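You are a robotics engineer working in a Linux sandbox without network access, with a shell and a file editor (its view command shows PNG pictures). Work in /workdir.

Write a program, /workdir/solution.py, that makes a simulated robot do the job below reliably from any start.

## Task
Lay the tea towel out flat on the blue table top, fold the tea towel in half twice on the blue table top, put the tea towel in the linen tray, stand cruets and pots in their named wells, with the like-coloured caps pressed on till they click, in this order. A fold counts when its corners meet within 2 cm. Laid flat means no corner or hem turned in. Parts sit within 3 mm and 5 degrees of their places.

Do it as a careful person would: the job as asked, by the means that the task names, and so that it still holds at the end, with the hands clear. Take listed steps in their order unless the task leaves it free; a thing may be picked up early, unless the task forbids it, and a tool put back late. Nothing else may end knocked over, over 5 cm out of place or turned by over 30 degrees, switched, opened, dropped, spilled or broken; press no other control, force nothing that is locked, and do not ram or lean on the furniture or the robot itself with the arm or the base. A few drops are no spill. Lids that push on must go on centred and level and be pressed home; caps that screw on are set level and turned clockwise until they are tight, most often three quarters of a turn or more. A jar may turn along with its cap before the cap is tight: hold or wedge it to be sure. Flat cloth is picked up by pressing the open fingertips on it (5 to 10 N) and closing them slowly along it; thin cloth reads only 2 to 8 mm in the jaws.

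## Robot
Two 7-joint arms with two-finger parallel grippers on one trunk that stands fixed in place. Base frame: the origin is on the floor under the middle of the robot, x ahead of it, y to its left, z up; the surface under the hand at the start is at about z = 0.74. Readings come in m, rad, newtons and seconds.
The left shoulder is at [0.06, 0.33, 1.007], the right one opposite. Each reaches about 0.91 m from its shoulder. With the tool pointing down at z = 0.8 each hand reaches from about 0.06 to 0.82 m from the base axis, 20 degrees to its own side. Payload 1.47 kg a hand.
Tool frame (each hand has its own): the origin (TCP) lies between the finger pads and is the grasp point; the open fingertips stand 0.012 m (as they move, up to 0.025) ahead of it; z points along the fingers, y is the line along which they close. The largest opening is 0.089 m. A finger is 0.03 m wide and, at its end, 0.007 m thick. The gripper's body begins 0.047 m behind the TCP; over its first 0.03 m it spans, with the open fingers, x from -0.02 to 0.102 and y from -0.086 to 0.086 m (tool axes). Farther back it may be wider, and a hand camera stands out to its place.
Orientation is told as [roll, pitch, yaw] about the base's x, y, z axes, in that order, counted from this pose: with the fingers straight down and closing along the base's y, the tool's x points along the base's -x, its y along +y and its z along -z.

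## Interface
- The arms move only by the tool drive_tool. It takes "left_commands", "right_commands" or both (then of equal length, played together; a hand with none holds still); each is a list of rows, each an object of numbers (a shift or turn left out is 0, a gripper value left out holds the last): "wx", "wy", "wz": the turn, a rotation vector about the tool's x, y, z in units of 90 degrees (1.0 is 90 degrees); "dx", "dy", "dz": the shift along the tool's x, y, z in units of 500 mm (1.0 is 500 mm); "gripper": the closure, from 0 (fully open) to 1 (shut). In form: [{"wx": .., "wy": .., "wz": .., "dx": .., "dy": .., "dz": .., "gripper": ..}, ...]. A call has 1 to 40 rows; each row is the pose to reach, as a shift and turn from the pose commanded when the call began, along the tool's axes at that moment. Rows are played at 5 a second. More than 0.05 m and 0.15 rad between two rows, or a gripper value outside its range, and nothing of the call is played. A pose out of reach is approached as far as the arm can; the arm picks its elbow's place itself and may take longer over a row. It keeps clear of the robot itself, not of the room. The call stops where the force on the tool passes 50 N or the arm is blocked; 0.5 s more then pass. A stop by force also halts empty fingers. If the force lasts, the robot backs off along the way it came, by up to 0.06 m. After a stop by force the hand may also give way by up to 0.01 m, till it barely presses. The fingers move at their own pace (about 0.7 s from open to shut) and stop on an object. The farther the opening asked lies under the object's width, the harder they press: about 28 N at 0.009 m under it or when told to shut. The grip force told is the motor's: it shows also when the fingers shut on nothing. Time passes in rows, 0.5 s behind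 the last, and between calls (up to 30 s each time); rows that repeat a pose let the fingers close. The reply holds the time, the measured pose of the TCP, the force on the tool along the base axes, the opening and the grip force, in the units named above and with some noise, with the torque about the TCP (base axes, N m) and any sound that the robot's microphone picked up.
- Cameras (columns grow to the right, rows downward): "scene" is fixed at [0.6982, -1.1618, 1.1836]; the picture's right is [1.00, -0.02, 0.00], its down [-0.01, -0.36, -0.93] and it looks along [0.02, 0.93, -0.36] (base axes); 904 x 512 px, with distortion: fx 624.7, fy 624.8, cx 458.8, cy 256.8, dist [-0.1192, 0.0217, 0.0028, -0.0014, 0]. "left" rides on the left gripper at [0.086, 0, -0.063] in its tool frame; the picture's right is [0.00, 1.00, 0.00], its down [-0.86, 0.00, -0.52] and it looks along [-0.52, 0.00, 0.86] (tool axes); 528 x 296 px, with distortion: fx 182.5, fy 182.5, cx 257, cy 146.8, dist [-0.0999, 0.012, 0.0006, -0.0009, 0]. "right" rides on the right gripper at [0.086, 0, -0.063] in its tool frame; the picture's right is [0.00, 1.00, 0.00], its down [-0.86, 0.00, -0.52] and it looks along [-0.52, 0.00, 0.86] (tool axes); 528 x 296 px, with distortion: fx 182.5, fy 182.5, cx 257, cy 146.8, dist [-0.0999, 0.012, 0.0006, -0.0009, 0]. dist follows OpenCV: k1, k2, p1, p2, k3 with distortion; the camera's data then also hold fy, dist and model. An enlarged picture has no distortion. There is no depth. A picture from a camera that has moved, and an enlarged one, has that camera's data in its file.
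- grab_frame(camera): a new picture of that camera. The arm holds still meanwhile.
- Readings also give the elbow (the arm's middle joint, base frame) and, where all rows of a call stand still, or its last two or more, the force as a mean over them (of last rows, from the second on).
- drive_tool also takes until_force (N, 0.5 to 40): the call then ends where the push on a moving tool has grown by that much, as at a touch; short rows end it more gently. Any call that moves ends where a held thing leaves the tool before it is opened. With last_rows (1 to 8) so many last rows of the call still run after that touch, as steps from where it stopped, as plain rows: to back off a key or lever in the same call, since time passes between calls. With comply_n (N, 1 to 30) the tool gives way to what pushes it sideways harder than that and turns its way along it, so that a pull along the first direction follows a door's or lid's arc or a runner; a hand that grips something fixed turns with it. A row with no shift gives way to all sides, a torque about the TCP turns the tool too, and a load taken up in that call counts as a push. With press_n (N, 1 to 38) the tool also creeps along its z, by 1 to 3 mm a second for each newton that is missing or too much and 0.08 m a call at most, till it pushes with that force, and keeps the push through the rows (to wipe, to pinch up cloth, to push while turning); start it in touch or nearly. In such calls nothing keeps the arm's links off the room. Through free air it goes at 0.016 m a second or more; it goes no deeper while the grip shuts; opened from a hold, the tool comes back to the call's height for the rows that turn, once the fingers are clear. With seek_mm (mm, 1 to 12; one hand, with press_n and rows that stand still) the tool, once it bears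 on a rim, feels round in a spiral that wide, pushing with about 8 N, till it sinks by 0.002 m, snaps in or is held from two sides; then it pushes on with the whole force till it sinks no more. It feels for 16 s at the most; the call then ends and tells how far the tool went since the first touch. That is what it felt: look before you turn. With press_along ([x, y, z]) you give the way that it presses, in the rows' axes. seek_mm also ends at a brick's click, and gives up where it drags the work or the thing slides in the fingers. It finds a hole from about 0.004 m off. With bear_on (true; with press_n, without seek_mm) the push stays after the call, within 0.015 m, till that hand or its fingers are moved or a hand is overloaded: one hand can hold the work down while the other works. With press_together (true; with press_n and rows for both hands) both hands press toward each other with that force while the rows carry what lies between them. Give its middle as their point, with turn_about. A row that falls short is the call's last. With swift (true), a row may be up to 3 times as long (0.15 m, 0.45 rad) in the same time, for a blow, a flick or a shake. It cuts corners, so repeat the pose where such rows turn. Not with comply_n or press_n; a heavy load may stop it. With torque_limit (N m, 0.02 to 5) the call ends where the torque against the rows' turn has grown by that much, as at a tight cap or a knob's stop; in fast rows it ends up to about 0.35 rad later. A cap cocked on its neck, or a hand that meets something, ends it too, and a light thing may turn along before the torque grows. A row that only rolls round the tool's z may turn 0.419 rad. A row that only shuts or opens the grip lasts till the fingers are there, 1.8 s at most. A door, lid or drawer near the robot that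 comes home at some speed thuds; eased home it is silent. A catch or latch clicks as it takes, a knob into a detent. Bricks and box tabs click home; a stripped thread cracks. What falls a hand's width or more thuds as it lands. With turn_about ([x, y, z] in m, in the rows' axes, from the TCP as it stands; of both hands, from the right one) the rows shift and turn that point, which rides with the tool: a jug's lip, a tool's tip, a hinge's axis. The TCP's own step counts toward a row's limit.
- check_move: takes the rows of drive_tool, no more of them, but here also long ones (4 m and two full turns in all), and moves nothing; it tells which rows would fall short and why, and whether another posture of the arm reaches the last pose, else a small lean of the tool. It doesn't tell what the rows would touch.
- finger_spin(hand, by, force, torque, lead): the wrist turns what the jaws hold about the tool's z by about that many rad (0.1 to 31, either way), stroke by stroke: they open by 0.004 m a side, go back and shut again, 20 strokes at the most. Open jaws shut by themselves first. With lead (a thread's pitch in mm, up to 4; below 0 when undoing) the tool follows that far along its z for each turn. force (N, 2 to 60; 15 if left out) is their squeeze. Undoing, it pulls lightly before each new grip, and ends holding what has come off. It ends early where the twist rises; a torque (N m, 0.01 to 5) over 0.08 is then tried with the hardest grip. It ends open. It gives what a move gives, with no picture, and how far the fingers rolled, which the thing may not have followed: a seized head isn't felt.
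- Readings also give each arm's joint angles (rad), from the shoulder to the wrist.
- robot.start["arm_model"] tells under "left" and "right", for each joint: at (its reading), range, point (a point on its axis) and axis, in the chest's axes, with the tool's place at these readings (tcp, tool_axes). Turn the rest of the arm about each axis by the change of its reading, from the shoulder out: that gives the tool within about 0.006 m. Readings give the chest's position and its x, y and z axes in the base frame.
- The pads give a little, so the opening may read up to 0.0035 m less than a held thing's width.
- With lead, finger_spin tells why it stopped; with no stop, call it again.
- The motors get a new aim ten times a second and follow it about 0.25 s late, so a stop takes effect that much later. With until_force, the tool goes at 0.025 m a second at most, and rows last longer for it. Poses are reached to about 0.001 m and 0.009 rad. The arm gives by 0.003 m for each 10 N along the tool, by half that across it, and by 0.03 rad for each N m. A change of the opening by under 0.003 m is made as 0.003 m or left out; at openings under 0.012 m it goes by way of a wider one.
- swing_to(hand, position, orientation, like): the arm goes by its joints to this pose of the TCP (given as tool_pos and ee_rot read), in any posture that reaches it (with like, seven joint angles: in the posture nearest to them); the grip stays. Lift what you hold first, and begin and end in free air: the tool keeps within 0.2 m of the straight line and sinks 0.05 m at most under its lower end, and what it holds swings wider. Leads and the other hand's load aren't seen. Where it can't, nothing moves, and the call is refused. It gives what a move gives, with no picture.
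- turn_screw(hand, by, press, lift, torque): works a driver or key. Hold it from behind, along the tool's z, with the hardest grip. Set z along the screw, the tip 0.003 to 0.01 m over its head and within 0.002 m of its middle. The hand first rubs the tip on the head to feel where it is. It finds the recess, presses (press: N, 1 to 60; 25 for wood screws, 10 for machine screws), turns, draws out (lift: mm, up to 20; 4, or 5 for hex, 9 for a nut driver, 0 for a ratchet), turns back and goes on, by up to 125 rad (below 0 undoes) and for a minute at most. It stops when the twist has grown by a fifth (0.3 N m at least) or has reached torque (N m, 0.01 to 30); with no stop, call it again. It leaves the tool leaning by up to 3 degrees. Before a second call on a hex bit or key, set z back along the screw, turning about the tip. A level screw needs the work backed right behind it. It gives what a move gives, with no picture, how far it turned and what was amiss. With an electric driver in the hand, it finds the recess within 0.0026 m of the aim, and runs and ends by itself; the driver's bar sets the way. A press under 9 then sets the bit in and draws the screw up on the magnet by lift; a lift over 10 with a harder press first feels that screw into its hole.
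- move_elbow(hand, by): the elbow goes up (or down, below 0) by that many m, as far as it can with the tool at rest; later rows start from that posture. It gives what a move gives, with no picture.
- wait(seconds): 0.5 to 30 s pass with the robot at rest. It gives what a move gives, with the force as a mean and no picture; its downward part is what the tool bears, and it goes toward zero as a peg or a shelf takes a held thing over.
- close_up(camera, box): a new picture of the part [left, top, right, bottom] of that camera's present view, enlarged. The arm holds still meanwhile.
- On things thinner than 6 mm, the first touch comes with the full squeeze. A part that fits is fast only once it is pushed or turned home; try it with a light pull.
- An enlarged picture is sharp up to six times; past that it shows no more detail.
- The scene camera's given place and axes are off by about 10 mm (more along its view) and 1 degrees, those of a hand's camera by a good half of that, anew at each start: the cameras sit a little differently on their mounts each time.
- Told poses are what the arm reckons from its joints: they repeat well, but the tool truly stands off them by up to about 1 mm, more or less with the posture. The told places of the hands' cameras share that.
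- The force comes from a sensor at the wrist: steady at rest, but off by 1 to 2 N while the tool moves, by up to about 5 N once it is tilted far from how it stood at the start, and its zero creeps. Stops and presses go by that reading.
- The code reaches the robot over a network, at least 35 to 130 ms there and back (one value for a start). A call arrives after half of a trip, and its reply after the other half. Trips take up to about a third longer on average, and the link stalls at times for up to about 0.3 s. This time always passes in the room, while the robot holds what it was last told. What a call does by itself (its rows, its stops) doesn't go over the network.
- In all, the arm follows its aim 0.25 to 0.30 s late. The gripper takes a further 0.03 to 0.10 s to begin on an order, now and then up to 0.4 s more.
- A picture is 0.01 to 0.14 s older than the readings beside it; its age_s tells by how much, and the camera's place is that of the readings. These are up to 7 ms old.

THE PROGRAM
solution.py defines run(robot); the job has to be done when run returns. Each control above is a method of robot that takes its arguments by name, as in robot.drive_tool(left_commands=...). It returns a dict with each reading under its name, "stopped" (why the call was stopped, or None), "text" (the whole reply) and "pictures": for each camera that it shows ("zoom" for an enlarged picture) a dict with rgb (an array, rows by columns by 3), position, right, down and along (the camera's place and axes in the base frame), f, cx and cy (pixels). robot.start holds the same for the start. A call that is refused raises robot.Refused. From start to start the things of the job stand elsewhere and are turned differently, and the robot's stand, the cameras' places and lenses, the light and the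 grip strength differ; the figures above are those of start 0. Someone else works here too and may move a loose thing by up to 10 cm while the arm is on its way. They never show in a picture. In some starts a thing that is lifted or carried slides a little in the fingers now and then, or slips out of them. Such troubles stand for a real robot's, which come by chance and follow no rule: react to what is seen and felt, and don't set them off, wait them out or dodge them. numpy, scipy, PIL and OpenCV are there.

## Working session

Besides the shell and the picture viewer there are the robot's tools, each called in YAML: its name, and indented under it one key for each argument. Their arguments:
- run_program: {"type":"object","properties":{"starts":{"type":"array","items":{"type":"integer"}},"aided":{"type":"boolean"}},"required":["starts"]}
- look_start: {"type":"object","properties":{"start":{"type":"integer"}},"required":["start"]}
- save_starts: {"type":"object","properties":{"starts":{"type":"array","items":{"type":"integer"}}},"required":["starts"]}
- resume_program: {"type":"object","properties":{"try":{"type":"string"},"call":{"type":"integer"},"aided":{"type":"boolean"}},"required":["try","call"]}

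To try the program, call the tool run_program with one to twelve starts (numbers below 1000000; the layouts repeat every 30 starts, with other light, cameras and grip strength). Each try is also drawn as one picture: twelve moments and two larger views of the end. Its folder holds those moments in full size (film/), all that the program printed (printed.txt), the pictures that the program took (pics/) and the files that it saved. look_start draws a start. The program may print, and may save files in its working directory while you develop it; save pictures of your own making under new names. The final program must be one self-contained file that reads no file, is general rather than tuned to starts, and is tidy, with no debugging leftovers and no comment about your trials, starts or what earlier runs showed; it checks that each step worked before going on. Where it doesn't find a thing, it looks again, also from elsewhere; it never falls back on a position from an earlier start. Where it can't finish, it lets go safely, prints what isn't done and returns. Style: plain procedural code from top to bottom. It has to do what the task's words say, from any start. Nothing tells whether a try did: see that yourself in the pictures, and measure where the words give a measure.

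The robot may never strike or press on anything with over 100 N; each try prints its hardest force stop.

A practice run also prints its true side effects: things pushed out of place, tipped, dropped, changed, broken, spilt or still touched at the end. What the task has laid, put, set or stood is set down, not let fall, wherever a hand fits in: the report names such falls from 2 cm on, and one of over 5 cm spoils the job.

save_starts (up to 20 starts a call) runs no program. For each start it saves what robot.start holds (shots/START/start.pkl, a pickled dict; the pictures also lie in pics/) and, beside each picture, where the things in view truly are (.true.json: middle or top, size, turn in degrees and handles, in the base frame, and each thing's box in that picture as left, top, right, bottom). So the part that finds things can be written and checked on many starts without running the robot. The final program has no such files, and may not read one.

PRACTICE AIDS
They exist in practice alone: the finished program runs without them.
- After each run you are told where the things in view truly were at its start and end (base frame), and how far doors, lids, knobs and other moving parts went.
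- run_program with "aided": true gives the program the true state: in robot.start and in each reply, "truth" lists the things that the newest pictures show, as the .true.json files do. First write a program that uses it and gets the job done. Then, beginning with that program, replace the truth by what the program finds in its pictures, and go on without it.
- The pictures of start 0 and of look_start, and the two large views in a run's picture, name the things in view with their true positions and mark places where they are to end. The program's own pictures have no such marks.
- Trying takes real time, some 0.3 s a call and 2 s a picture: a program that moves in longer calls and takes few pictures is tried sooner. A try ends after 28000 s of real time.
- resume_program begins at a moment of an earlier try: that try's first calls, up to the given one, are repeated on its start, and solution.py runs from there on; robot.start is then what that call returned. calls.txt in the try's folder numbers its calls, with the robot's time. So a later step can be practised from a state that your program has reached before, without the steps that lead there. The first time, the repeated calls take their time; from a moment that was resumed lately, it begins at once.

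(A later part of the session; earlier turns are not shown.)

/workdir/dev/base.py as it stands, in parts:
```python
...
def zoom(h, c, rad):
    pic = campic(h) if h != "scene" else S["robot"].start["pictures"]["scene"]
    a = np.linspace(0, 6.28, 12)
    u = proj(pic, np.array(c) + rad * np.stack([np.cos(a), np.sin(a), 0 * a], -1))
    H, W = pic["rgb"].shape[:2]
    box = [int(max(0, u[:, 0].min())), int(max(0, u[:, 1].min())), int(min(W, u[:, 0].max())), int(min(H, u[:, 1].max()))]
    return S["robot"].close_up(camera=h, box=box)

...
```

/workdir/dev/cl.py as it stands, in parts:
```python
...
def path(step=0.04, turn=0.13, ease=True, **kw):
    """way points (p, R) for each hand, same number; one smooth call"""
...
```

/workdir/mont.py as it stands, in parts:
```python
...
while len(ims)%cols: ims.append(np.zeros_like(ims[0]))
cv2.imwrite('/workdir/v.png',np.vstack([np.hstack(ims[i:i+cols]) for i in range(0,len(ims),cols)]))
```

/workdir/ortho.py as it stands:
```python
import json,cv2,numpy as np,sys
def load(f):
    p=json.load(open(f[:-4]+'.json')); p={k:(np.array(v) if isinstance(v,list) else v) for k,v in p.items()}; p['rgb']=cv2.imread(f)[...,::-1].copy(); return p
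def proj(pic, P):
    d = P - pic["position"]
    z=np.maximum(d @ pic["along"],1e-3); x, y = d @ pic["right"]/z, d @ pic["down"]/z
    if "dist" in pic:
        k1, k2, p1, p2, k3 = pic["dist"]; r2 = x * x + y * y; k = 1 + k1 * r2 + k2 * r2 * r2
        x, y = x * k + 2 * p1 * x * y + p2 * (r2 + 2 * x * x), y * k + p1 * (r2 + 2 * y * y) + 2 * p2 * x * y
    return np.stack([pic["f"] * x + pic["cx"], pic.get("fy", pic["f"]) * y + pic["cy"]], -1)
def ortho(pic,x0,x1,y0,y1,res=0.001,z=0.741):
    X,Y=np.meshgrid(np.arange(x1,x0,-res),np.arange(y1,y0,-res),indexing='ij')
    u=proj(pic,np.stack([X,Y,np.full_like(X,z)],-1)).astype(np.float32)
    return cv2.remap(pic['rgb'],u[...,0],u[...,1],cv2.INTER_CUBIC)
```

run_program:
  starts: [4,2,27,7,11,25]
  aided: true

```text
start 4: the program ran to its end; ended at 64 s after 23 calls; force stops 0; side effects: tea towel is still touched; picture: runs/010_start4/film.png
truly, at the start (base frame, m): tea towel middle [0.581, -0.077, 0.76], its own corners [[0.7, -0.074, 0.743], [0.62, -0.029, 0.741], [0.474, -0.183, 0.749], [0.532, -0.075, 0.779]], 20% lying open; blue table top top [0.68, -0.05, 0.74], turned 90.0 degrees; linen tray top [0.518, 0.336, 0.745], turned 176.0 degrees; wooden cruet stand middle [0.682, -0.293, 0.752], turned 78.0 degrees; oil cruet middle [0.489, -0.485, 0.791], turned 133.0 degrees; vinegar cruet middle [0.389, -0.595, 0.791], turned 31.0 degrees; salt pot middle [0.625, -0.457, 0.77], turned 13.0 degrees; pepper pot middle [0.471, -0.286, 0.77], turned -93.0 degrees; green cruet cap middle [0.414, -0.479, 0.75], turned -149.0 degrees; purple cruet cap middle [0.531, -0.345, 0.75], turned 52.0 degrees; red thumb nut middle [0.47, -0.69, 0.748], turned 90.0 degrees; red thumb nut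 middle [0.56, -0.69, 0.748], turned 90.0 degrees; silver trough middle [0.45, -0.753, 0.748], turned -90.0 degrees; linen tray middle [0.518, 0.336, 0.765], turned 176.0 degrees
truly, at the end (base frame, m): tea towel middle [0.547, -0.216, 0.869], its own corners [[0.515, -0.036, 0.743], [0.486, -0.107, 0.746], [0.601, -0.279, 1.074], [0.517, -0.262, 0.974]], 18% lying open; blue table top top [0.68, -0.05, 0.74], turned 90.0 degrees; linen tray top [0.518, 0.336, 0.745], turned 176.0 degrees; wooden cruet stand middle [0.682, -0.293, 0.752], turned 78.0 degrees; oil cruet middle [0.489, -0.485, 0.791], turned 133.0 degrees; vinegar cruet middle [0.389, -0.595, 0.791], turned 31.0 degrees; salt pot middle [0.625, -0.457, 0.77], turned 13.0 degrees; pepper pot middle [0.471, -0.286, 0.77], turned -93.0 degrees; green cruet cap middle [0.414, -0.479, 0.75], turned -149.0 degrees; purple cruet cap middle [0.531, -0.345, 0.75], turned 52.0 degrees; linen tray middle [0.518, 0.336, 0.765], turned 176.0 degrees

start 2: the program ran to its end; ended at 172 s after 77 calls; force stops 0; side effects: cruet oil is still touched; tea towel is still touched; picture: runs/010_start2/film.png
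truly, at the start (base frame, m): tea towel middle [0.581, -0.034, 0.762], its own corners [[0.698, -0.042, 0.741], [0.631, 0.011, 0.741], [0.455, -0.114, 0.741], [0.541, -0.016, 0.796]], 19% lying open; blue table top top [0.68, 0.0, 0.74], turned 90.0 degrees; linen tray top [0.63, 0.384, 0.745], turned 176.0 degrees; wooden cruet stand middle [0.738, -0.421, 0.752], turned 144.0 degrees; oil cruet middle [0.618, -0.153, 0.791], turned -157.0 degrees; vinegar cruet middle [0.442, -0.494, 0.791], turned 171.0 degrees; salt pot middle [0.415, -0.425, 0.77], turned 157.0 degrees; pepper pot middle [0.45, -0.314, 0.77], turned -113.0 degrees; green cruet cap middle [0.458, -0.241, 0.75], turned -139.0 degrees; purple cruet cap middle [0.523, -0.406, 0.75], turned 154.0 degrees; red thumb nut middle [0.47, -0.64, 0.748], turned 90.0 degrees; red thumb nut middle [0.56, -0.64, 0.748], turned 90.0 degrees; silver trough middle [0.45, -0.703, 0.748], turned -90.0 degrees; linen tray middle [0.63, 0.384, 0.765], turned 176.0 degrees
truly, at the end (base frame, m): tea towel middle [0.651, -0.009, 0.753], its own corners [[0.634, 0.153, 0.741], [0.7, -0.052, 0.776], [0.492, -0.076, 0.742], [0.696, -0.084, 0.741]], 23% lying open; blue table top top [0.68, 0.0, 0.74], turned 90.0 degrees; linen tray top [0.63, 0.384, 0.745], turned 176.0 degrees; wooden cruet stand middle [0.738, -0.421, 0.752], turned 144.0 degrees; oil cruet middle [0.621, -0.147, 0.793], turned -158.0 degrees; vinegar cruet middle [0.442, -0.494, 0.791], turned 171.0 degrees; salt pot middle [0.415, -0.425, 0.77], turned 157.0 degrees; pepper pot middle [0.45, -0.314, 0.77], turned -113.0 degrees; green cruet cap middle [0.458, -0.241, 0.75], turned -139.0 degrees; purple cruet cap middle [0.523, -0.406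, 0.75], turned 154.0 degrees; linen tray middle [0.63, 0.384, 0.765], turned 176.0 degrees

start 27: the program ran to its end; ended at 152 s after 71 calls; force stops 0; side effects: tea towel is still touched; picture: runs/010_start27/film.png
truly, at the start (base frame, m): tea towel middle [0.609, -0.082, 0.76], its own corners [[0.723, -0.102, 0.741], [0.666, -0.044, 0.741], [0.466, -0.146, 0.741], [0.567, -0.072, 0.764]], 19% lying open; blue table top top [0.73, -0.05, 0.74], turned 90.0 degrees; linen tray top [0.64, 0.244, 0.745], turned 178.0 degrees; wooden cruet stand middle [0.793, -0.418, 0.752], turned 49.0 degrees; oil cruet middle [0.44, -0.237, 0.791], turned -4.0 degrees; vinegar cruet middle [0.623, -0.373, 0.791], turned 75.0 degrees; salt pot middle [0.583, -0.448, 0.77], turned -157.0 degrees; pepper pot middle [0.545, -0.546, 0.77], turned 84.0 degrees; green cruet cap middle [0.599, -0.277, 0.75], turned 14.0 degrees; purple cruet cap middle [0.543, -0.331, 0.75], turned 99.0 degrees; linen tray middle [0.64, 0.244, 0.765], turned 178.0 degrees; red thumb nut middle [0.52, -0.69, 0.748], turned 90.0 degrees; red thumb nut middle [0.61, -0.69, 0.748], turned 90.0 degrees
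truly, at the end (base frame, m): tea towel middle [0.614, -0.058, 0.783], its own corners [[0.564, 0.1, 0.741], [0.586, 0.089, 0.741], [0.603, -0.19, 0.879], [0.617, -0.218, 0.748]], 22% lying open; blue table top top [0.73, -0.05, 0.74], turned 90.0 degrees; linen tray top [0.64, 0.244, 0.745], turned 178.0 degrees; wooden cruet stand middle [0.793, -0.418, 0.752], turned 49.0 degrees; oil cruet middle [0.44, -0.237, 0.791], turned -4.0 degrees; vinegar cruet middle [0.623, -0.373, 0.791], turned 75.0 degrees; salt pot middle [0.583, -0.448, 0.77], turned -157.0 degrees; pepper pot middle [0.545, -0.546, 0.77], turned 84.0 degrees; green cruet cap middle [0.599, -0.277, 0.75], turned 14.0 degrees; purple cruet cap middle [0.543, -0.331, 0.75], turned 99.0 degrees; linen tray middle [0.64, 0.244, 0.765], turned 178.0 degrees

start 7: the program ran to its end; ended at 200 s after 82 calls; force stops 0; side effects: none; picture: runs/010_start7/film.png
truly, at the start (base frame, m): tea towel middle [0.634, 0.037, 0.758], its own corners [[0.765, 0.062, 0.741], [0.675, 0.086, 0.741], [0.514, -0.063, 0.777], [0.531, -0.071, 0.758]], 22% lying open; blue table top top [0.78, 0.05, 0.74], turned 90.0 degrees; linen tray top [0.695, 0.412, 0.745], turned -174.0 degrees; wooden cruet stand middle [0.734, -0.323, 0.752], turned -91.0 degrees; oil cruet middle [0.601, -0.362, 0.791], turned 176.0 degrees; vinegar cruet middle [0.496, -0.307, 0.791], turned 77.0 degrees; salt pot middle [0.538, -0.413, 0.77], turned -29.0 degrees; pepper pot middle [0.613, -0.167, 0.77], turned -3.0 degrees; green cruet cap middle [0.635, -0.446, 0.75], turned 177.0 degrees; purple cruet cap middle [0.73, -0.172, 0.75], turned 51.0 degrees; red thumb nut middle [0.57, -0.59, 0.748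], turned 90.0 degrees; red thumb nut middle [0.66, -0.59, 0.748], turned 90.0 degrees; silver trough middle [0.55, -0.653, 0.748], turned -90.0 degrees
truly, at the end (base frame, m): tea towel middle [0.703, 0.09, 0.755], its own corners [[0.803, 0.233, 0.741], [0.641, 0.176, 0.744], [0.746, -0.11, 0.751], [0.646, -0.003, 0.741]], 27% lying open; blue table top top [0.78, 0.05, 0.74], turned 90.0 degrees; linen tray top [0.695, 0.412, 0.745], turned -174.0 degrees; wooden cruet stand middle [0.734, -0.323, 0.752], turned -91.0 degrees; oil cruet middle [0.601, -0.362, 0.791], turned 176.0 degrees; vinegar cruet middle [0.496, -0.307, 0.791], turned 77.0 degrees; salt pot middle [0.538, -0.413, 0.77], turned -29.0 degrees; pepper pot middle [0.604, -0.178, 0.77], turned -7.0 degrees; green cruet cap middle [0.635, -0.446, 0.75], turned 177.0 degrees; purple cruet cap middle [0.73, -0.172, 0.75], turned 51.0 degrees

start 11: the program ran to its end; ended at 173 s after 77 calls; force stops 0; side effects: tea towel is still touched; picture: runs/010_start11/film.png
truly, at the start (base frame, m): tea towel middle [0.597, 0.001, 0.76], its own corners [[0.73, 0.019, 0.743], [0.642, 0.05, 0.741], [0.492, -0.109, 0.745], [0.503, -0.094, 0.749]], 20% lying open; blue table top top [0.73, 0.0, 0.74], turned 90.0 degrees; linen tray top [0.675, 0.37, 0.745], turned 174.0 degrees; wooden cruet stand middle [0.666, -0.408, 0.752], turned 14.0 degrees; oil cruet middle [0.477, -0.34, 0.791], turned 115.0 degrees; vinegar cruet middle [0.563, -0.281, 0.791], turned 100.0 degrees; salt pot middle [0.523, -0.416, 0.77], turned 80.0 degrees; pepper pot middle [0.733, -0.216, 0.77], turned -59.0 degrees; green cruet cap middle [0.624, -0.247, 0.75], turned 154.0 degrees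; purple cruet cap middle [0.448, -0.432, 0.75], turned 9.0 degrees
truly, at the end (base frame, m): tea towel middle [0.468, 0.062, 0.763], its own corners [[0.468, 0.272, 0.861], [0.539, 0.187, 0.748], [0.439, -0.139, 0.741], [0.605, -0.084, 0.741]], 37% lying open; blue table top top [0.73, 0.0, 0.74], turned 90.0 degrees; linen tray top [0.675, 0.37, 0.745], turned 174.0 degrees; wooden cruet stand middle [0.666, -0.408, 0.752], turned 14.0 degrees; oil cruet middle [0.477, -0.34, 0.791], turned 115.0 degrees; vinegar cruet middle [0.563, -0.281, 0.791], turned 100.0 degrees; salt pot middle [0.523, -0.416, 0.77], turned 80.0 degrees; pepper pot middle [0.733, -0.216, 0.77], turned -59.0 degrees; green cruet cap middle [0.624, -0.247, 0.75], turned 154.0 degrees; purple cruet cap middle [0.448, -0.432, 0.75], turned 9.0 degrees; linen tray middle [0.675, 0.37, 0.765], turned 174.0 degrees

start 25: the program ran to its end; ended at 197 s after 82 calls; force stops 0; side effects: none; picture: runs/010_start25/film.png
truly, at the start (base frame, m): tea towel middle [0.505, -0.035, 0.76], its own corners [[0.629, -0.033, 0.741], [0.555, 0.022, 0.741], [0.374, -0.125, 0.754], [0.417, -0.101, 0.741]], 22% lying open; blue table top top [0.63, 0.0, 0.74], turned 90.0 degrees; linen tray top [0.581, 0.363, 0.745], turned -172.0 degrees; wooden cruet stand middle [0.789, -0.238, 0.752], turned -64.0 degrees; oil cruet middle [0.507, -0.404, 0.791], turned 84.0 degrees; vinegar cruet middle [0.371, -0.24, 0.791], turned -102.0 degrees; salt pot middle [0.514, -0.333, 0.77], turned -21.0 degrees; pepper pot middle [0.327, -0.307, 0.77], turned -56.0 degrees; green cruet cap middle [0.46, -0.258, 0.75], turned -65.0 degrees; purple cruet cap middle [0.305, -0.452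, 0.75], turned -31.0 degrees; red thumb nut middle [0.42, -0.64, 0.748], turned 90.0 degrees; red thumb nut middle [0.51, -0.64, 0.748], turned 90.0 degrees
truly, at the end (base frame, m): tea towel middle [0.546, 0.032, 0.746], its own corners [[0.505, 0.199, 0.753], [0.621, -0.06, 0.748], [0.66, -0.102, 0.743], [0.563, 0.164, 0.743]], 46% lying open; blue table top top [0.63, 0.0, 0.74], turned 90.0 degrees; linen tray top [0.581, 0.363, 0.745], turned -172.0 degrees; wooden cruet stand middle [0.789, -0.238, 0.752], turned -64.0 degrees; oil cruet middle [0.507, -0.404, 0.791], turned 84.0 degrees; vinegar cruet middle [0.371, -0.24, 0.791], turned -102.0 degrees; salt pot middle [0.514, -0.333, 0.77], turned -21.0 degrees; pepper pot middle [0.327, -0.307, 0.77], turned -56.0 degrees; green cruet cap middle [0.46, -0.258, 0.75], turned -65.0 degrees; purple cruet cap middle [0.305, -0.452, 0.75], turned -31.0 degrees
```

```bash
cd /workdir && for d in runs/010_*; do echo $d; grep -E "TROUBLE|span|near|VARIANT|STOP|!!" $d/log.txt | cut -c1-330; tail -1 $d/log.txt | cut -c1-200; done
```

```text
runs/010_start11
22 pull_taut<take_opposite_corners t55/267 L[610,212,1066] F[0,-2,0] g3.2/4 R[611,-172,1064] F[0,2,0] g4.8/28 STOP stopped in row 2 (right hand): the force on the tool changed by as much as was asked; the  C[[216,211,282],[199,173,93],[312,-187,276],[243,-134,278]] o0.27
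span 0.3846533013376231
37 pull_taut<take_opposite_corners t86/439 L[610,220,1065] F[0,-2,0] g3.2/5 R[609,-179,1066] F[0,1,0] g3.5/28 STOP stopped in row 2 (left hand): the force on the tool changed by as much as was asked; the c C[[216,218,278],[179,130,98],[132,-220,279],[225,-196,157]] o0.21
span 0.39940398901062063
52 pull_taut<take_opposite_corners t121/613 L[609,211,1066] F[0,-2,0] g3.5/4 R[609,-172,1065] F[0,2,0] g3.2/27 STOP stopped in row 2 (right hand): the force on the tool changed by as much as was asked; the  C[[217,217,313],[190,141,118],[130,-207,279],[228,-195,151]] o0.20
span 0.3832009789130022
67 pull_taut<take_opposite_corners t158/815 L[610,250,1065] F[-1,-2,0] g3.5/4 R[612,-212,1065] F[-1,1,1] g3.8/7 STOP stopped in row 2 (right hand): the force on the tool changed by as much as was asked; the  C[[219,256,313],[198,150,126],[201,-235,297],[203,-110,87]] o0.18
span 0.46162941617747766
76 pinch<pinch_tip t173/878 R[511,169,841] F[4,-4,2] g49.9/0 !!right hand out of reach,approached as far as the arm can: row 15 (row 15: the arm would meet the other arm; short by 0.008 m and 0.07 rad) C[[57,253,121],[129,167,8],[29,-159,1],[195,-104,1]] o0.37
TROUBLE the right hand did not get where it was sent
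TROUBLE the right hand did not get where it was sent
runs/010_start2
22 pull_taut<take_opposite_corners t51/261 L[560,246,1063] F[0,-2,0] g2.0/28 R[559,-125,1065] F[0,2,0] g4.8/28 STOP stopped in row 2 (right hand): the force on the tool changed by as much as was asked; the  C[[198,196,299],[178,178,222],[229,-197,320],[164,-138,259]] o0.23
span 0.37045460737933245
37 pull_taut<take_opposite_corners t89/463 L[561,276,1065] F[0,-2,0] g2.0/28 R[560,-156,1064] F[0,2,0] g2.4/6 STOP stopped in row 3 (right hand): the force on the tool changed by as much as was asked; the  C[[203,234,280],[168,150,232],[209,-242,293],[215,-107,34]] o0.24
span 0.43240177808059393
52 pull_taut<take_opposite_corners t120/606 L[561,292,1064] F[0,-2,0] g2.7/27 R[560,-173,1065] F[0,2,0] g2.0/7 STOP stopped in row 2 (right hand): the force on the tool changed by as much as was asked; the  C[[187,248,276],[168,90,101],[213,-257,288],[173,-92,53]] o0.14
span 0.4651025170209631
66 pull_taut<lay_away t148/781 L[437,161,1285] F[0,-3,0] g2.7/28 R[434,-43,1284] F[0,2,0] g2.7/28 STOP stopped in row 1 (right hand): the force on the tool changed by as much as was asked; the  C[[64,93,491],[87,-103,508],[63,-151,167],[100,-111,350]] o0.12
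span 0.20014477888415216
VARIANT 1
71 take_near_corners t161/836 R[418,-361,1118] F[0,0,0] g50.0/0 C[[280,120,1],[342,-114,35],[129,-140,1],[336,-146,1]] o0.24
72 see_towel<take_near_corners t164/841 L[421,80,1052] F[0,0,0] g50.0/0 C[[280,120,1],[342,-114,35],[129,-140,1],[336,-146,1]] o0.24
near {'left': array([0.66 , 0.188]), 'right': array([ 0.516, -0.127])} 0.3463538652880897
74 pinch<take_near_corners t167/849 L[662,157,768] F[0,-1,1] g42.0/0 R[543,-105,774] F[-2,0,10] g42.0/0 C[[273,111,1],[342,-114,35],[131,-141,2],[336,-146,1]] o0.24
75 pinch<take_near_corners t170/864 L[657,144,769] F[1,1,5] g10.0/2 R[549,-92,777] F[0,-1,7] g8.8/0 C[[273,93,1],[341,-112,36],[134,-136,1],[336,-144,1]] o0.23
76 pinch<take_near_corners t172/875 L[656,143,770] F[0,0,1] g4.1/28 R[546,-94,778] F[0,0,2] g0.0/20 C[[274,93,1],[340,-112,36],[132,-136,2],[336,-144,1]] o0.23
TROUBLE a near corner was missed
TROUBLE a near corner was missed
runs/010_start25
22 pull_taut<take_opposite_corners t56/266 L[503,218,1065] F[1,-2,0] g2.7/9 R[559,-182,1065] F[0,2,0] g3.0/25 STOP stopped in row 2 (left hand): the force on the tool changed by as much as was asked; the c C[[215,203,299],[193,110,30],[254,-225,308],[269,-206,307]] o0.22
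span 0.4044779871067417
37 pull_taut<take_opposite_corners t93/442 L[496,256,1066] F[0,-2,0] g2.7/9 R[565,-221,1065] F[0,2,-1] g2.3/9 STOP stopped in row 3 (left hand): the force on the tool changed by as much as was asked; the c C[[213,242,299],[188,87,63],[208,-251,284],[213,-99,88]] o0.20
span 0.4824058911654882
51 pull_taut<lay_away t118/564 L[396,116,1285] F[0,-1,0] g2.3/9 R[427,-111,1286] F[0,2,0] g2.7/16 STOP stopped in row 2 (right hand): the force on the tool changed by as much as was asked; the  C[[91,126,519],[78,-133,531],[68,-66,90],[70,176,177]] o0.08
span 0.22763723279694378
VARIANT 2
56 take_near_corners t130/615 R[419,-359,1119] F[1,0,-1] g50.5/0 C[[314,124,3],[311,-136,22],[68,-94,1],[173,149,1]] o0.47
57 see_towel<take_near_corners t132/619 L[390,20,1053] F[1,0,0] g49.8/0 C[[314,124,3],[311,-136,22],[68,-94,1],[173,149,1]] o0.47
near {'left': array([0.455, 0.154]), 'right': array([ 0.416, -0.092])} 0.24907227866625406
59 pinch<take_near_corners t136/630 L[479,130,766] F[0,0,0] g41.4/0 R[444,-77,767] F[0,1,0] g42.6/0 C[[314,124,3],[311,-136,22],[68,-94,1],[173,150,1]] o0.47
60 pinch<take_near_corners t140/654 L[480,129,767] F[0,0,4] g10.3/2 R[445,-77,767] F[0,0,6] g10.3/1 C[[306,128,3],[297,-137,22],[86,-99,1],[180,148,1]] o0.44
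61 pinch<take_near_corners t146/685 L[478,130,768] F[1,0,2] g3.4/8 R[444,-77,768] F[0,1,-1] g2.7/11 C[[304,128,3],[297,-137,22],[81,-97,1],[178,145,1]] o0.44
62 pinch<take_near_corners t148/692 L[479,130,798] F[0,0,0] g3.4/8 R[444,-77,798] F[0,1,0] g2.7/11 C[[298,128,3],[295,-136,22],[90,-102,18],[177,142,22]] o0.43
68 take_near_corners t163/779 R[420,-360,1119] F[0,1,0] g50.5/0 C[[297,164,1],[279,-81,19],[52,-129,1],[40,137,3]] o0.50
69 see_towel<take_near_corners t167/783 L[390,20,1053] F[1,0,0] g49.8/0 C[[297,164,1],[279,-81,19],[52,-129,1],[40,137,3]] o0.50
near {'left': array([0.33 , 0.124]), 'right': array([ 0.381, -0.131])} 0.26004999519323224
71 pinch<take_near_corners t171/792 L[360,110,768] F[1,0,0] g41.4/0 R[404,-107,766] F[1,2,1] g42.6/0 C[[297,164,1],[279,-81,19],[53,-131,1],[38,140,3]] o0.51
72 pinch<take_near_corners t174/810 L[361,110,767] F[-1,-1,6] g9.5/2 R[405,-106,768] F[0,1,5] g9.5/2 C[[297,164,1],[279,-81,19],[64,-127,1],[48,142,1]] o0.49
73 pinch<take_near_corners t180/833 L[360,110,769] F[0,0,0] g2.3/8 R[404,-107,769] F[0,1,0] g3.0/25 C[[297,164,1],[279,-80,19],[66,-129,1],[42,142,2]] o0.49
74 pinch<take_near_corners t181/840 L[360,110,799] F[0,0,0] g2.3/9 R[404,-107,798] F[0,0,-1] g3.0/25 C[[298,165,1],[279,-81,19],[66,-130,21],[49,140,1]] o0.48
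80 see_towel t196/888 L[470,31,1053] F[0,0,0] g50.5/0 C[[200,183,13],[279,-90,8],[312,-137,3],[253,140,3]] o0.46
runs/010_start27
22 pull_taut<take_opposite_corners t53/272 L[633,135,1066] F[0,-1,0] g2.3/7 R[607,-244,1065] F[0,2,0] g5.9/16 STOP stopped in row 2 (right hand): the force on the tool changed by as much as was asked; the  C[[211,200,300],[198,123,55],[241,-191,301],[204,-133,265]] o0.19
span 0.3796118359694453
37 pull_taut<take_opposite_corners t85/440 L[636,166,1065] F[0,-1,0] g2.3/7 R[608,-274,1065] F[0,2,0] g4.3/24 STOP stopped in row 2 (right hand): the force on the tool changed by as much as was asked; the  C[[211,232,299],[222,125,58],[233,-219,279],[216,-145,144]] o0.18
span 0.44140925617370474
52 pull_taut<take_opposite_corners t116/588 L[635,166,1064] F[0,-2,0] g2.0/24 R[606,-273,1066] F[0,2,0] g4.0/24 STOP stopped in row 3 (left hand): the force on the tool changed by as much as was asked; the c C[[178,232,278],[186,111,57],[233,-221,280],[226,-160,139]] o0.18
span 0.44033893738450225
67 pull_taut<take_opposite_corners t149/788 L[635,156,1064] F[0,-1,0] g2.0/23 R[607,-265,1064] F[0,1,0] g4.0/24 STOP stopped in row 2 (left hand): the force on the tool changed by as much as was asked; the c C[[178,213,276],[185,109,52],[194,-211,279],[225,-173,143]] o0.18
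span 0.4211263310817093
TROUBLE the towel's opposite corners were not found
TROUBLE the towel's opposite corners were not found
runs/010_start4
TROUBLE the left hand has lost the towel
TROUBLE the left hand has lost the towel
runs/010_start7
22 pull_taut<take_opposite_corners t51/280 L[658,251,1065] F[0,-2,0] g4.0/7 R[658,-130,1065] F[0,1,0] g4.4/21 STOP stopped in row 2 (right hand): the force on the tool changed by as much as was asked; the  C[[211,203,289],[209,108,61],[136,-162,230],[120,-184,239]] o0.19
span 0.3788614508579128
37 pull_taut<take_opposite_corners t87/478 L[660,296,1065] F[0,-1,0] g3.6/6 R[658,-177,1064] F[0,1,0] g4.4/8 STOP stopped in row 2 (right hand): the force on the tool changed by as much as was asked; the  C[[211,246,284],[178,79,90],[206,-244,284],[232,-121,54]] o0.17
span 0.4718624282313349
51 pull_taut<lay_away t118/641 L[532,164,1284] F[0,-1,0] g3.2/4 R[533,-47,1284] F[1,1,0] g2.8/11 STOP stopped in row 1 (right hand): the force on the tool changed by as much as was asked; the  C[[75,89,499],[88,-114,513],[53,-194,146],[118,-189,314]] o0.10
span 0.20366108654632462
VARIANT 2
56 take_near_corners t130/705 R[419,-360,1119] F[0,0,0] g50.0/0 C[[311,87,6],[305,-108,19],[92,-165,4],[272,-199,1]] o0.26
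57 see_towel<take_near_corners t133/710 L[521,81,1054] F[0,0,0] g50.0/0 C[[311,87,6],[305,-108,19],[92,-165,4],[272,-199,1]] o0.26
near {'left': array([0.736, 0.153]), 'right': array([ 0.576, -0.138])} 0.3323270226749553
59 pinch<take_near_corners t137/722 L[741,106,770] F[0,0,2] g42.0/0 R[611,-134,768] F[0,0,0] g42.0/0 C[[316,89,3],[305,-108,19],[87,-173,1],[272,-199,1]] o0.26
60 pinch<take_near_corners t146/774 L[746,109,770] F[1,-2,7] g13.6/9 R[612,-134,768] F[0,1,4] g12.0/5 C[[330,95,1],[304,-102,17],[105,-184,15],[271,-198,1]] o0.24
61 pinch<take_near_corners t147/784 L[745,110,770] F[1,-1,4] g4.4/21 R[614,-135,773] F[2,0,7] g2.4/28 C[[329,97,1],[297,-93,15],[113,-198,15],[270,-198,1]] o0.24
62 pinch<take_near_corners t148/793 L[744,112,797] F[0,0,-1] g4.4/21 R[612,-134,798] F[0,0,0] g2.4/28 C[[330,88,17],[288,-92,14],[111,-197,17],[259,-198,4]] o0.23
68 take_near_corners t166/889 R[420,-360,1120] F[0,0,0] g50.0/0 C[[88,167,1],[108,84,1],[-22,-149,18],[167,-104,1]] o0.30
69 see_towel<take_near_corners t170/894 L[522,82,1054] F[0,0,0] g49.6/0 C[[88,167,1],[108,84,1],[-22,-149,18],[167,-104,1]] o0.30
near {'left': array([0.49 , 0.232]), 'right': array([ 0.439, -0.106])} 0.34133158365437
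71 pinch<take_near_corners t174/903 L[517,207,769] F[-1,0,6] g42.0/1 R[470,-90,767] F[0,0,1] g42.0/1 C[[89,177,1],[108,84,1],[-24,-153,1],[167,-104,1]] o0.31
72 pinch<take_near_corners t178/925 L[517,208,770] F[0,-1,4] g10.8/2 R[471,-90,768] F[0,0,6] g11.2/3 C[[92,166,1],[108,84,1],[-6,-156,1],[160,-106,1]] o0.29
73 pinch<take_near_corners t184/951 L[516,208,771] F[0,0,0] g4.4/8 R[471,-91,769] F[0,0,0] g2.8/6 C[[86,166,1],[106,84,1],[-6,-160,1],[160,-106,1]] o0.29
74 pinch<take_near_corners t185/958 L[516,208,802] F[0,0,0] g4.4/8 R[470,-91,799] F[0,0,0] g2.8/6 C[[89,169,14],[105,84,1],[0,-161,20],[160,-106,1]] o0.28
80 see_towel t200/1014 L[601,81,1053] F[0,0,0] g49.6/0 C[[343,173,1],[181,116,4],[286,-170,11],[186,-63,1]] o0.27
```

```bash
cd /workdir && cat > om.py <<'E'
import sys,cv2,numpy as np,glob
# om.py cols size run-dirs/files : square montage of outline pictures
cols=int(sys.argv[1]); w=int(sys.argv[2]); ims=[]
fs=[f for a in sys.argv[3:] for f in (sorted(glob.glob(a+'/o*.png')) if not a.endswith('.png') else [a])]
for f in fs:
    im=cv2.imread(f); nz=np.argwhere(im.sum(2)>0); (a,b),(c,d)=nz.min(0),nz.max(0)+1; im=im[a:c,b:d]
    s=w/max(im.shape[:2]); im=cv2.resize(im,None,fx=s,fy=s,interpolation=cv2.INTER_AREA)[:w,:w]
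    im=np.clip(im.astype(float)*min(2,200/np.percentile(im,97)),0,255).astype(np.uint8)
    o=np.zeros((w,w,3),np.uint8); o[:im.shape[0],:im.shape[1]]=im
    cv2.putText(o,f.split('start')[-1][:-4],(3,12),0,0.45,(0,255,255),1); ims.append(o)
while len(ims)%cols: ims.append(np.zeros_like(ims[0]))
cv2.imwrite('/workdir/v.png',np.vstack([np.hstack(ims[i:i+cols]) for i in range(0,len(ims),cols)]))
E
python3 om.py 6 300 runs/010_start25 runs/010_start7 runs/010_start27
```

```text
(no output)
```

View /workdir/v.png

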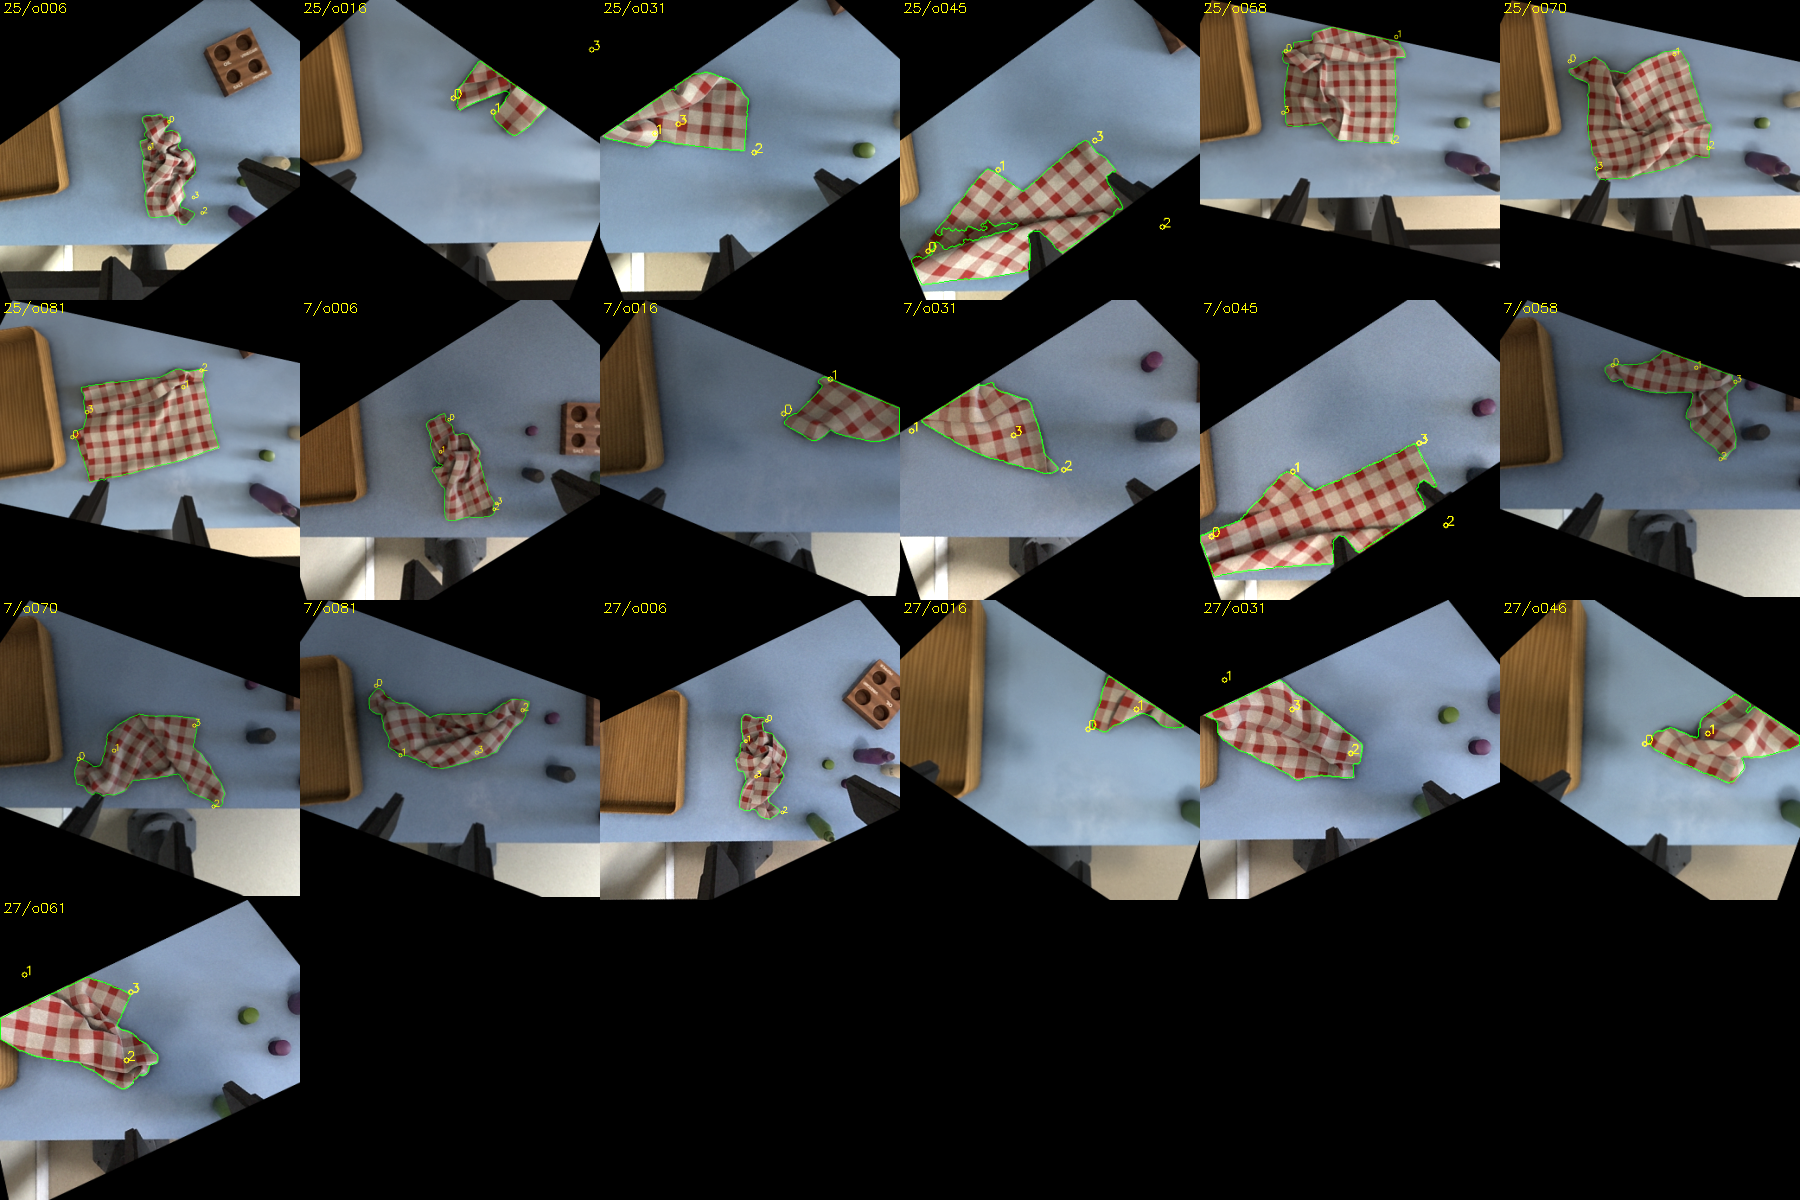

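```bash
cd /workdir && cat > sm.py <<'E'
import sys,cv2,numpy as np,glob,json
sys.path.insert(0,'/workdir')
from ortho import load,proj
# sm.py cols width files : scene pictures cropped round the bay
cols=int(sys.argv[1]); w=int(sys.argv[2]); ims=[]
fs=[f for a in sys.argv[3:] for f in (sorted(glob.glob(a+'/pics/*_scene.png'))[1:] if not a.endswith('.png') else [a])]
for f in fs:
    p=load(f); im=p['rgb'][...,::-1]; u=proj(p,np.array([.58,0.0,.74])); x=int(np.clip(u[0]-150,0,604)); y=int(max(0,u[1]+50-340))
    im=im[y:y+340,x:x+300]; im=np.clip(im.astype(float)*min(2,200/np.percentile(im,97)),0,255).astype(np.uint8)
    o=cv2.resize(im,(w,int(w*340/300)),interpolation=cv2.INTER_CUBIC)
    cv2.putText(o,f.split('start')[-1].replace('/pics','')[:-10],(3,12),0,0.45,(0,255,255),1); ims.append(o)
while len(ims)%cols: ims.append(np.zeros_like(ims[0]))
cv2.imwrite('/workdir/v.png',np.vstack([np.hstack(ims[i:i+cols]) for i in range(0,len(ims),cols)]))
E
python3 sm.py 6 300 runs/010_start25 runs/010_start27
```

```text
(no output)
```

View /workdir/v.png

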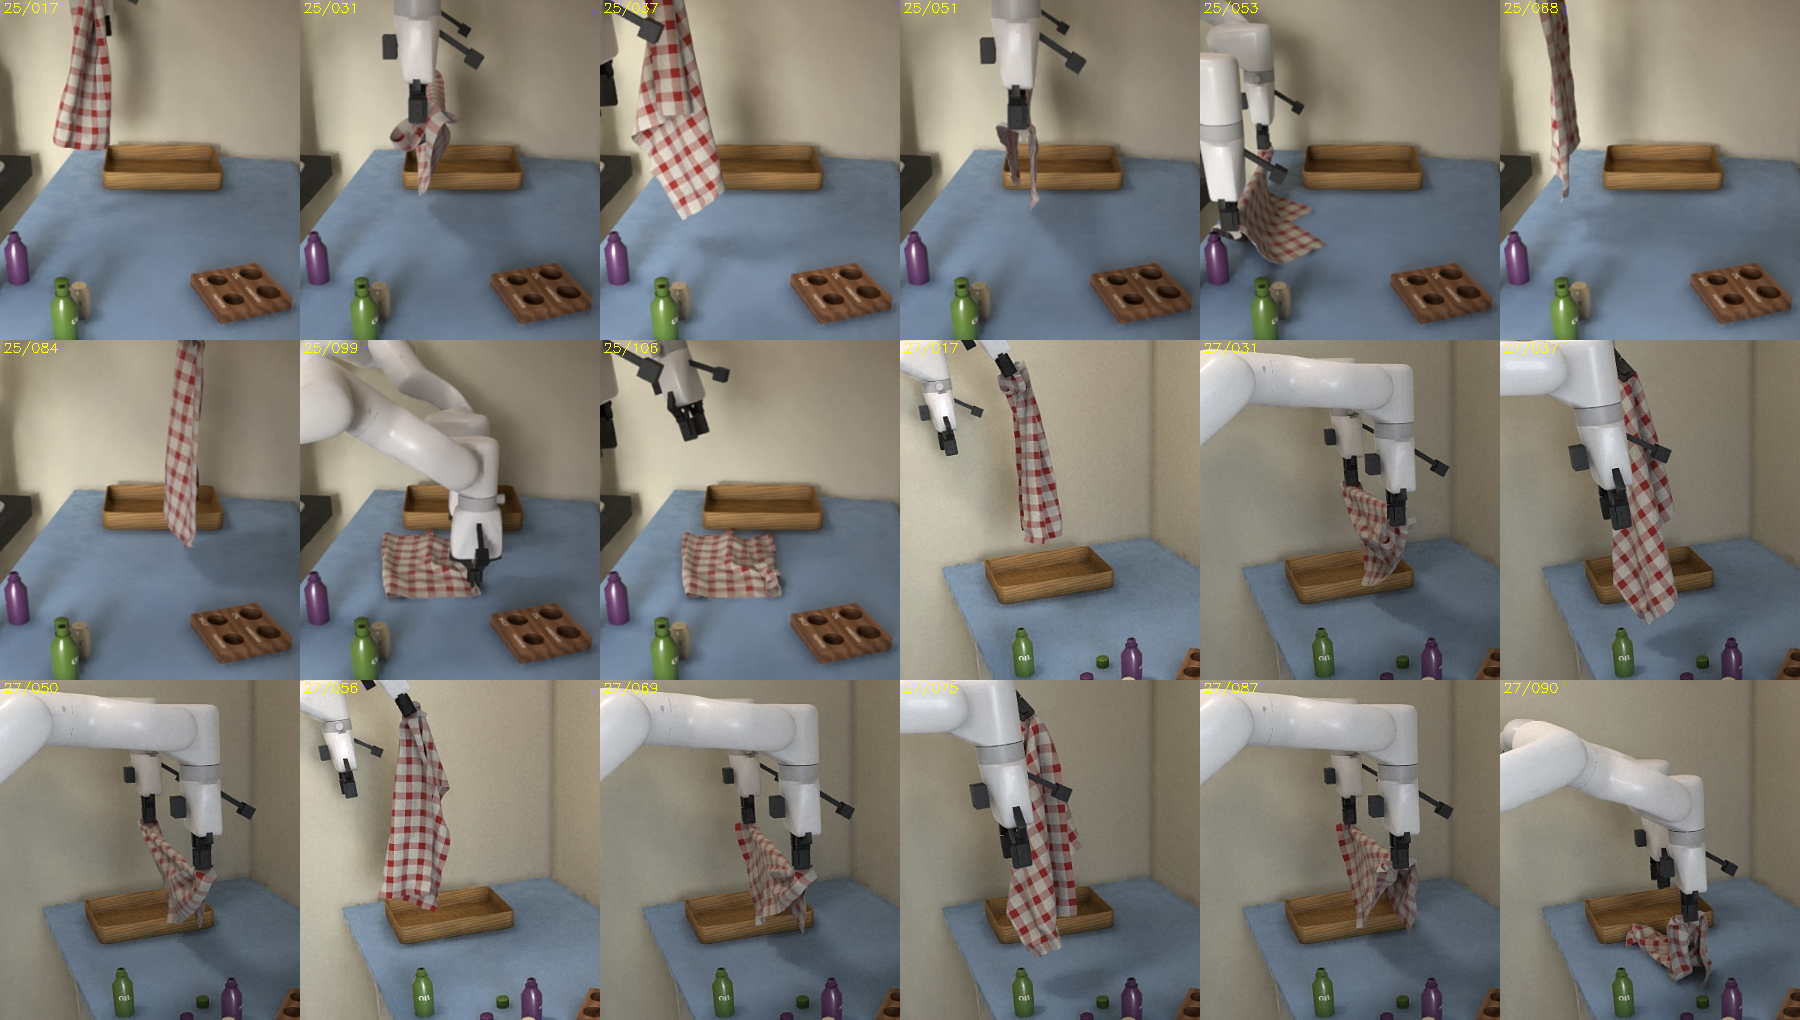

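```bash
cd /workdir && ls runs/010_start25/pics | grep zoom.png | tr '\n' ' '; ls runs/010_start27/pics | grep zoom.png | tr '\n' ' '; python3 - <<'E'
import cv2,glob,numpy as np
a=sorted(glob.glob('runs/010_start25/pics/*zoom.png')); b=sorted(glob.glob('runs/010_start27/pics/*zoom.png'))
ims=[]
for f in a[4:7]+[b[2],b[4],b[0]]:
    im=cv2.imread(f); r=(im[...,2].astype(int)>1.8*im[...,1])&(im[...,2]>50)&(im[...,0]>0.7*im[...,1]); p=np.argwhere(r); c=np.median(p,0).astype(int)
    x=int(np.clip(c[1]-110,0,308)); y=int(np.clip(c[0]-100,0,96)); im=im[y:y+200,x:x+220]
    im=np.clip(im.astype(float)*min(2,220/np.percentile(im,97)),0,255).astype(np.uint8)
    ims.append(cv2.resize(im,(594,540),interpolation=cv2.INTER_CUBIC))
cv2.imwrite('v.png',np.vstack([np.hstack(ims[:3]),np.hstack(ims[3:])]))
E
```

```text
007_zoom.png 021_zoom.png 041_zoom.png 059_zoom.png 076_zoom.png 091_zoom.png 105_zoom.png 007_zoom.png 021_zoom.png 041_zoom.png 060_zoom.png 079_zoom.png 
```

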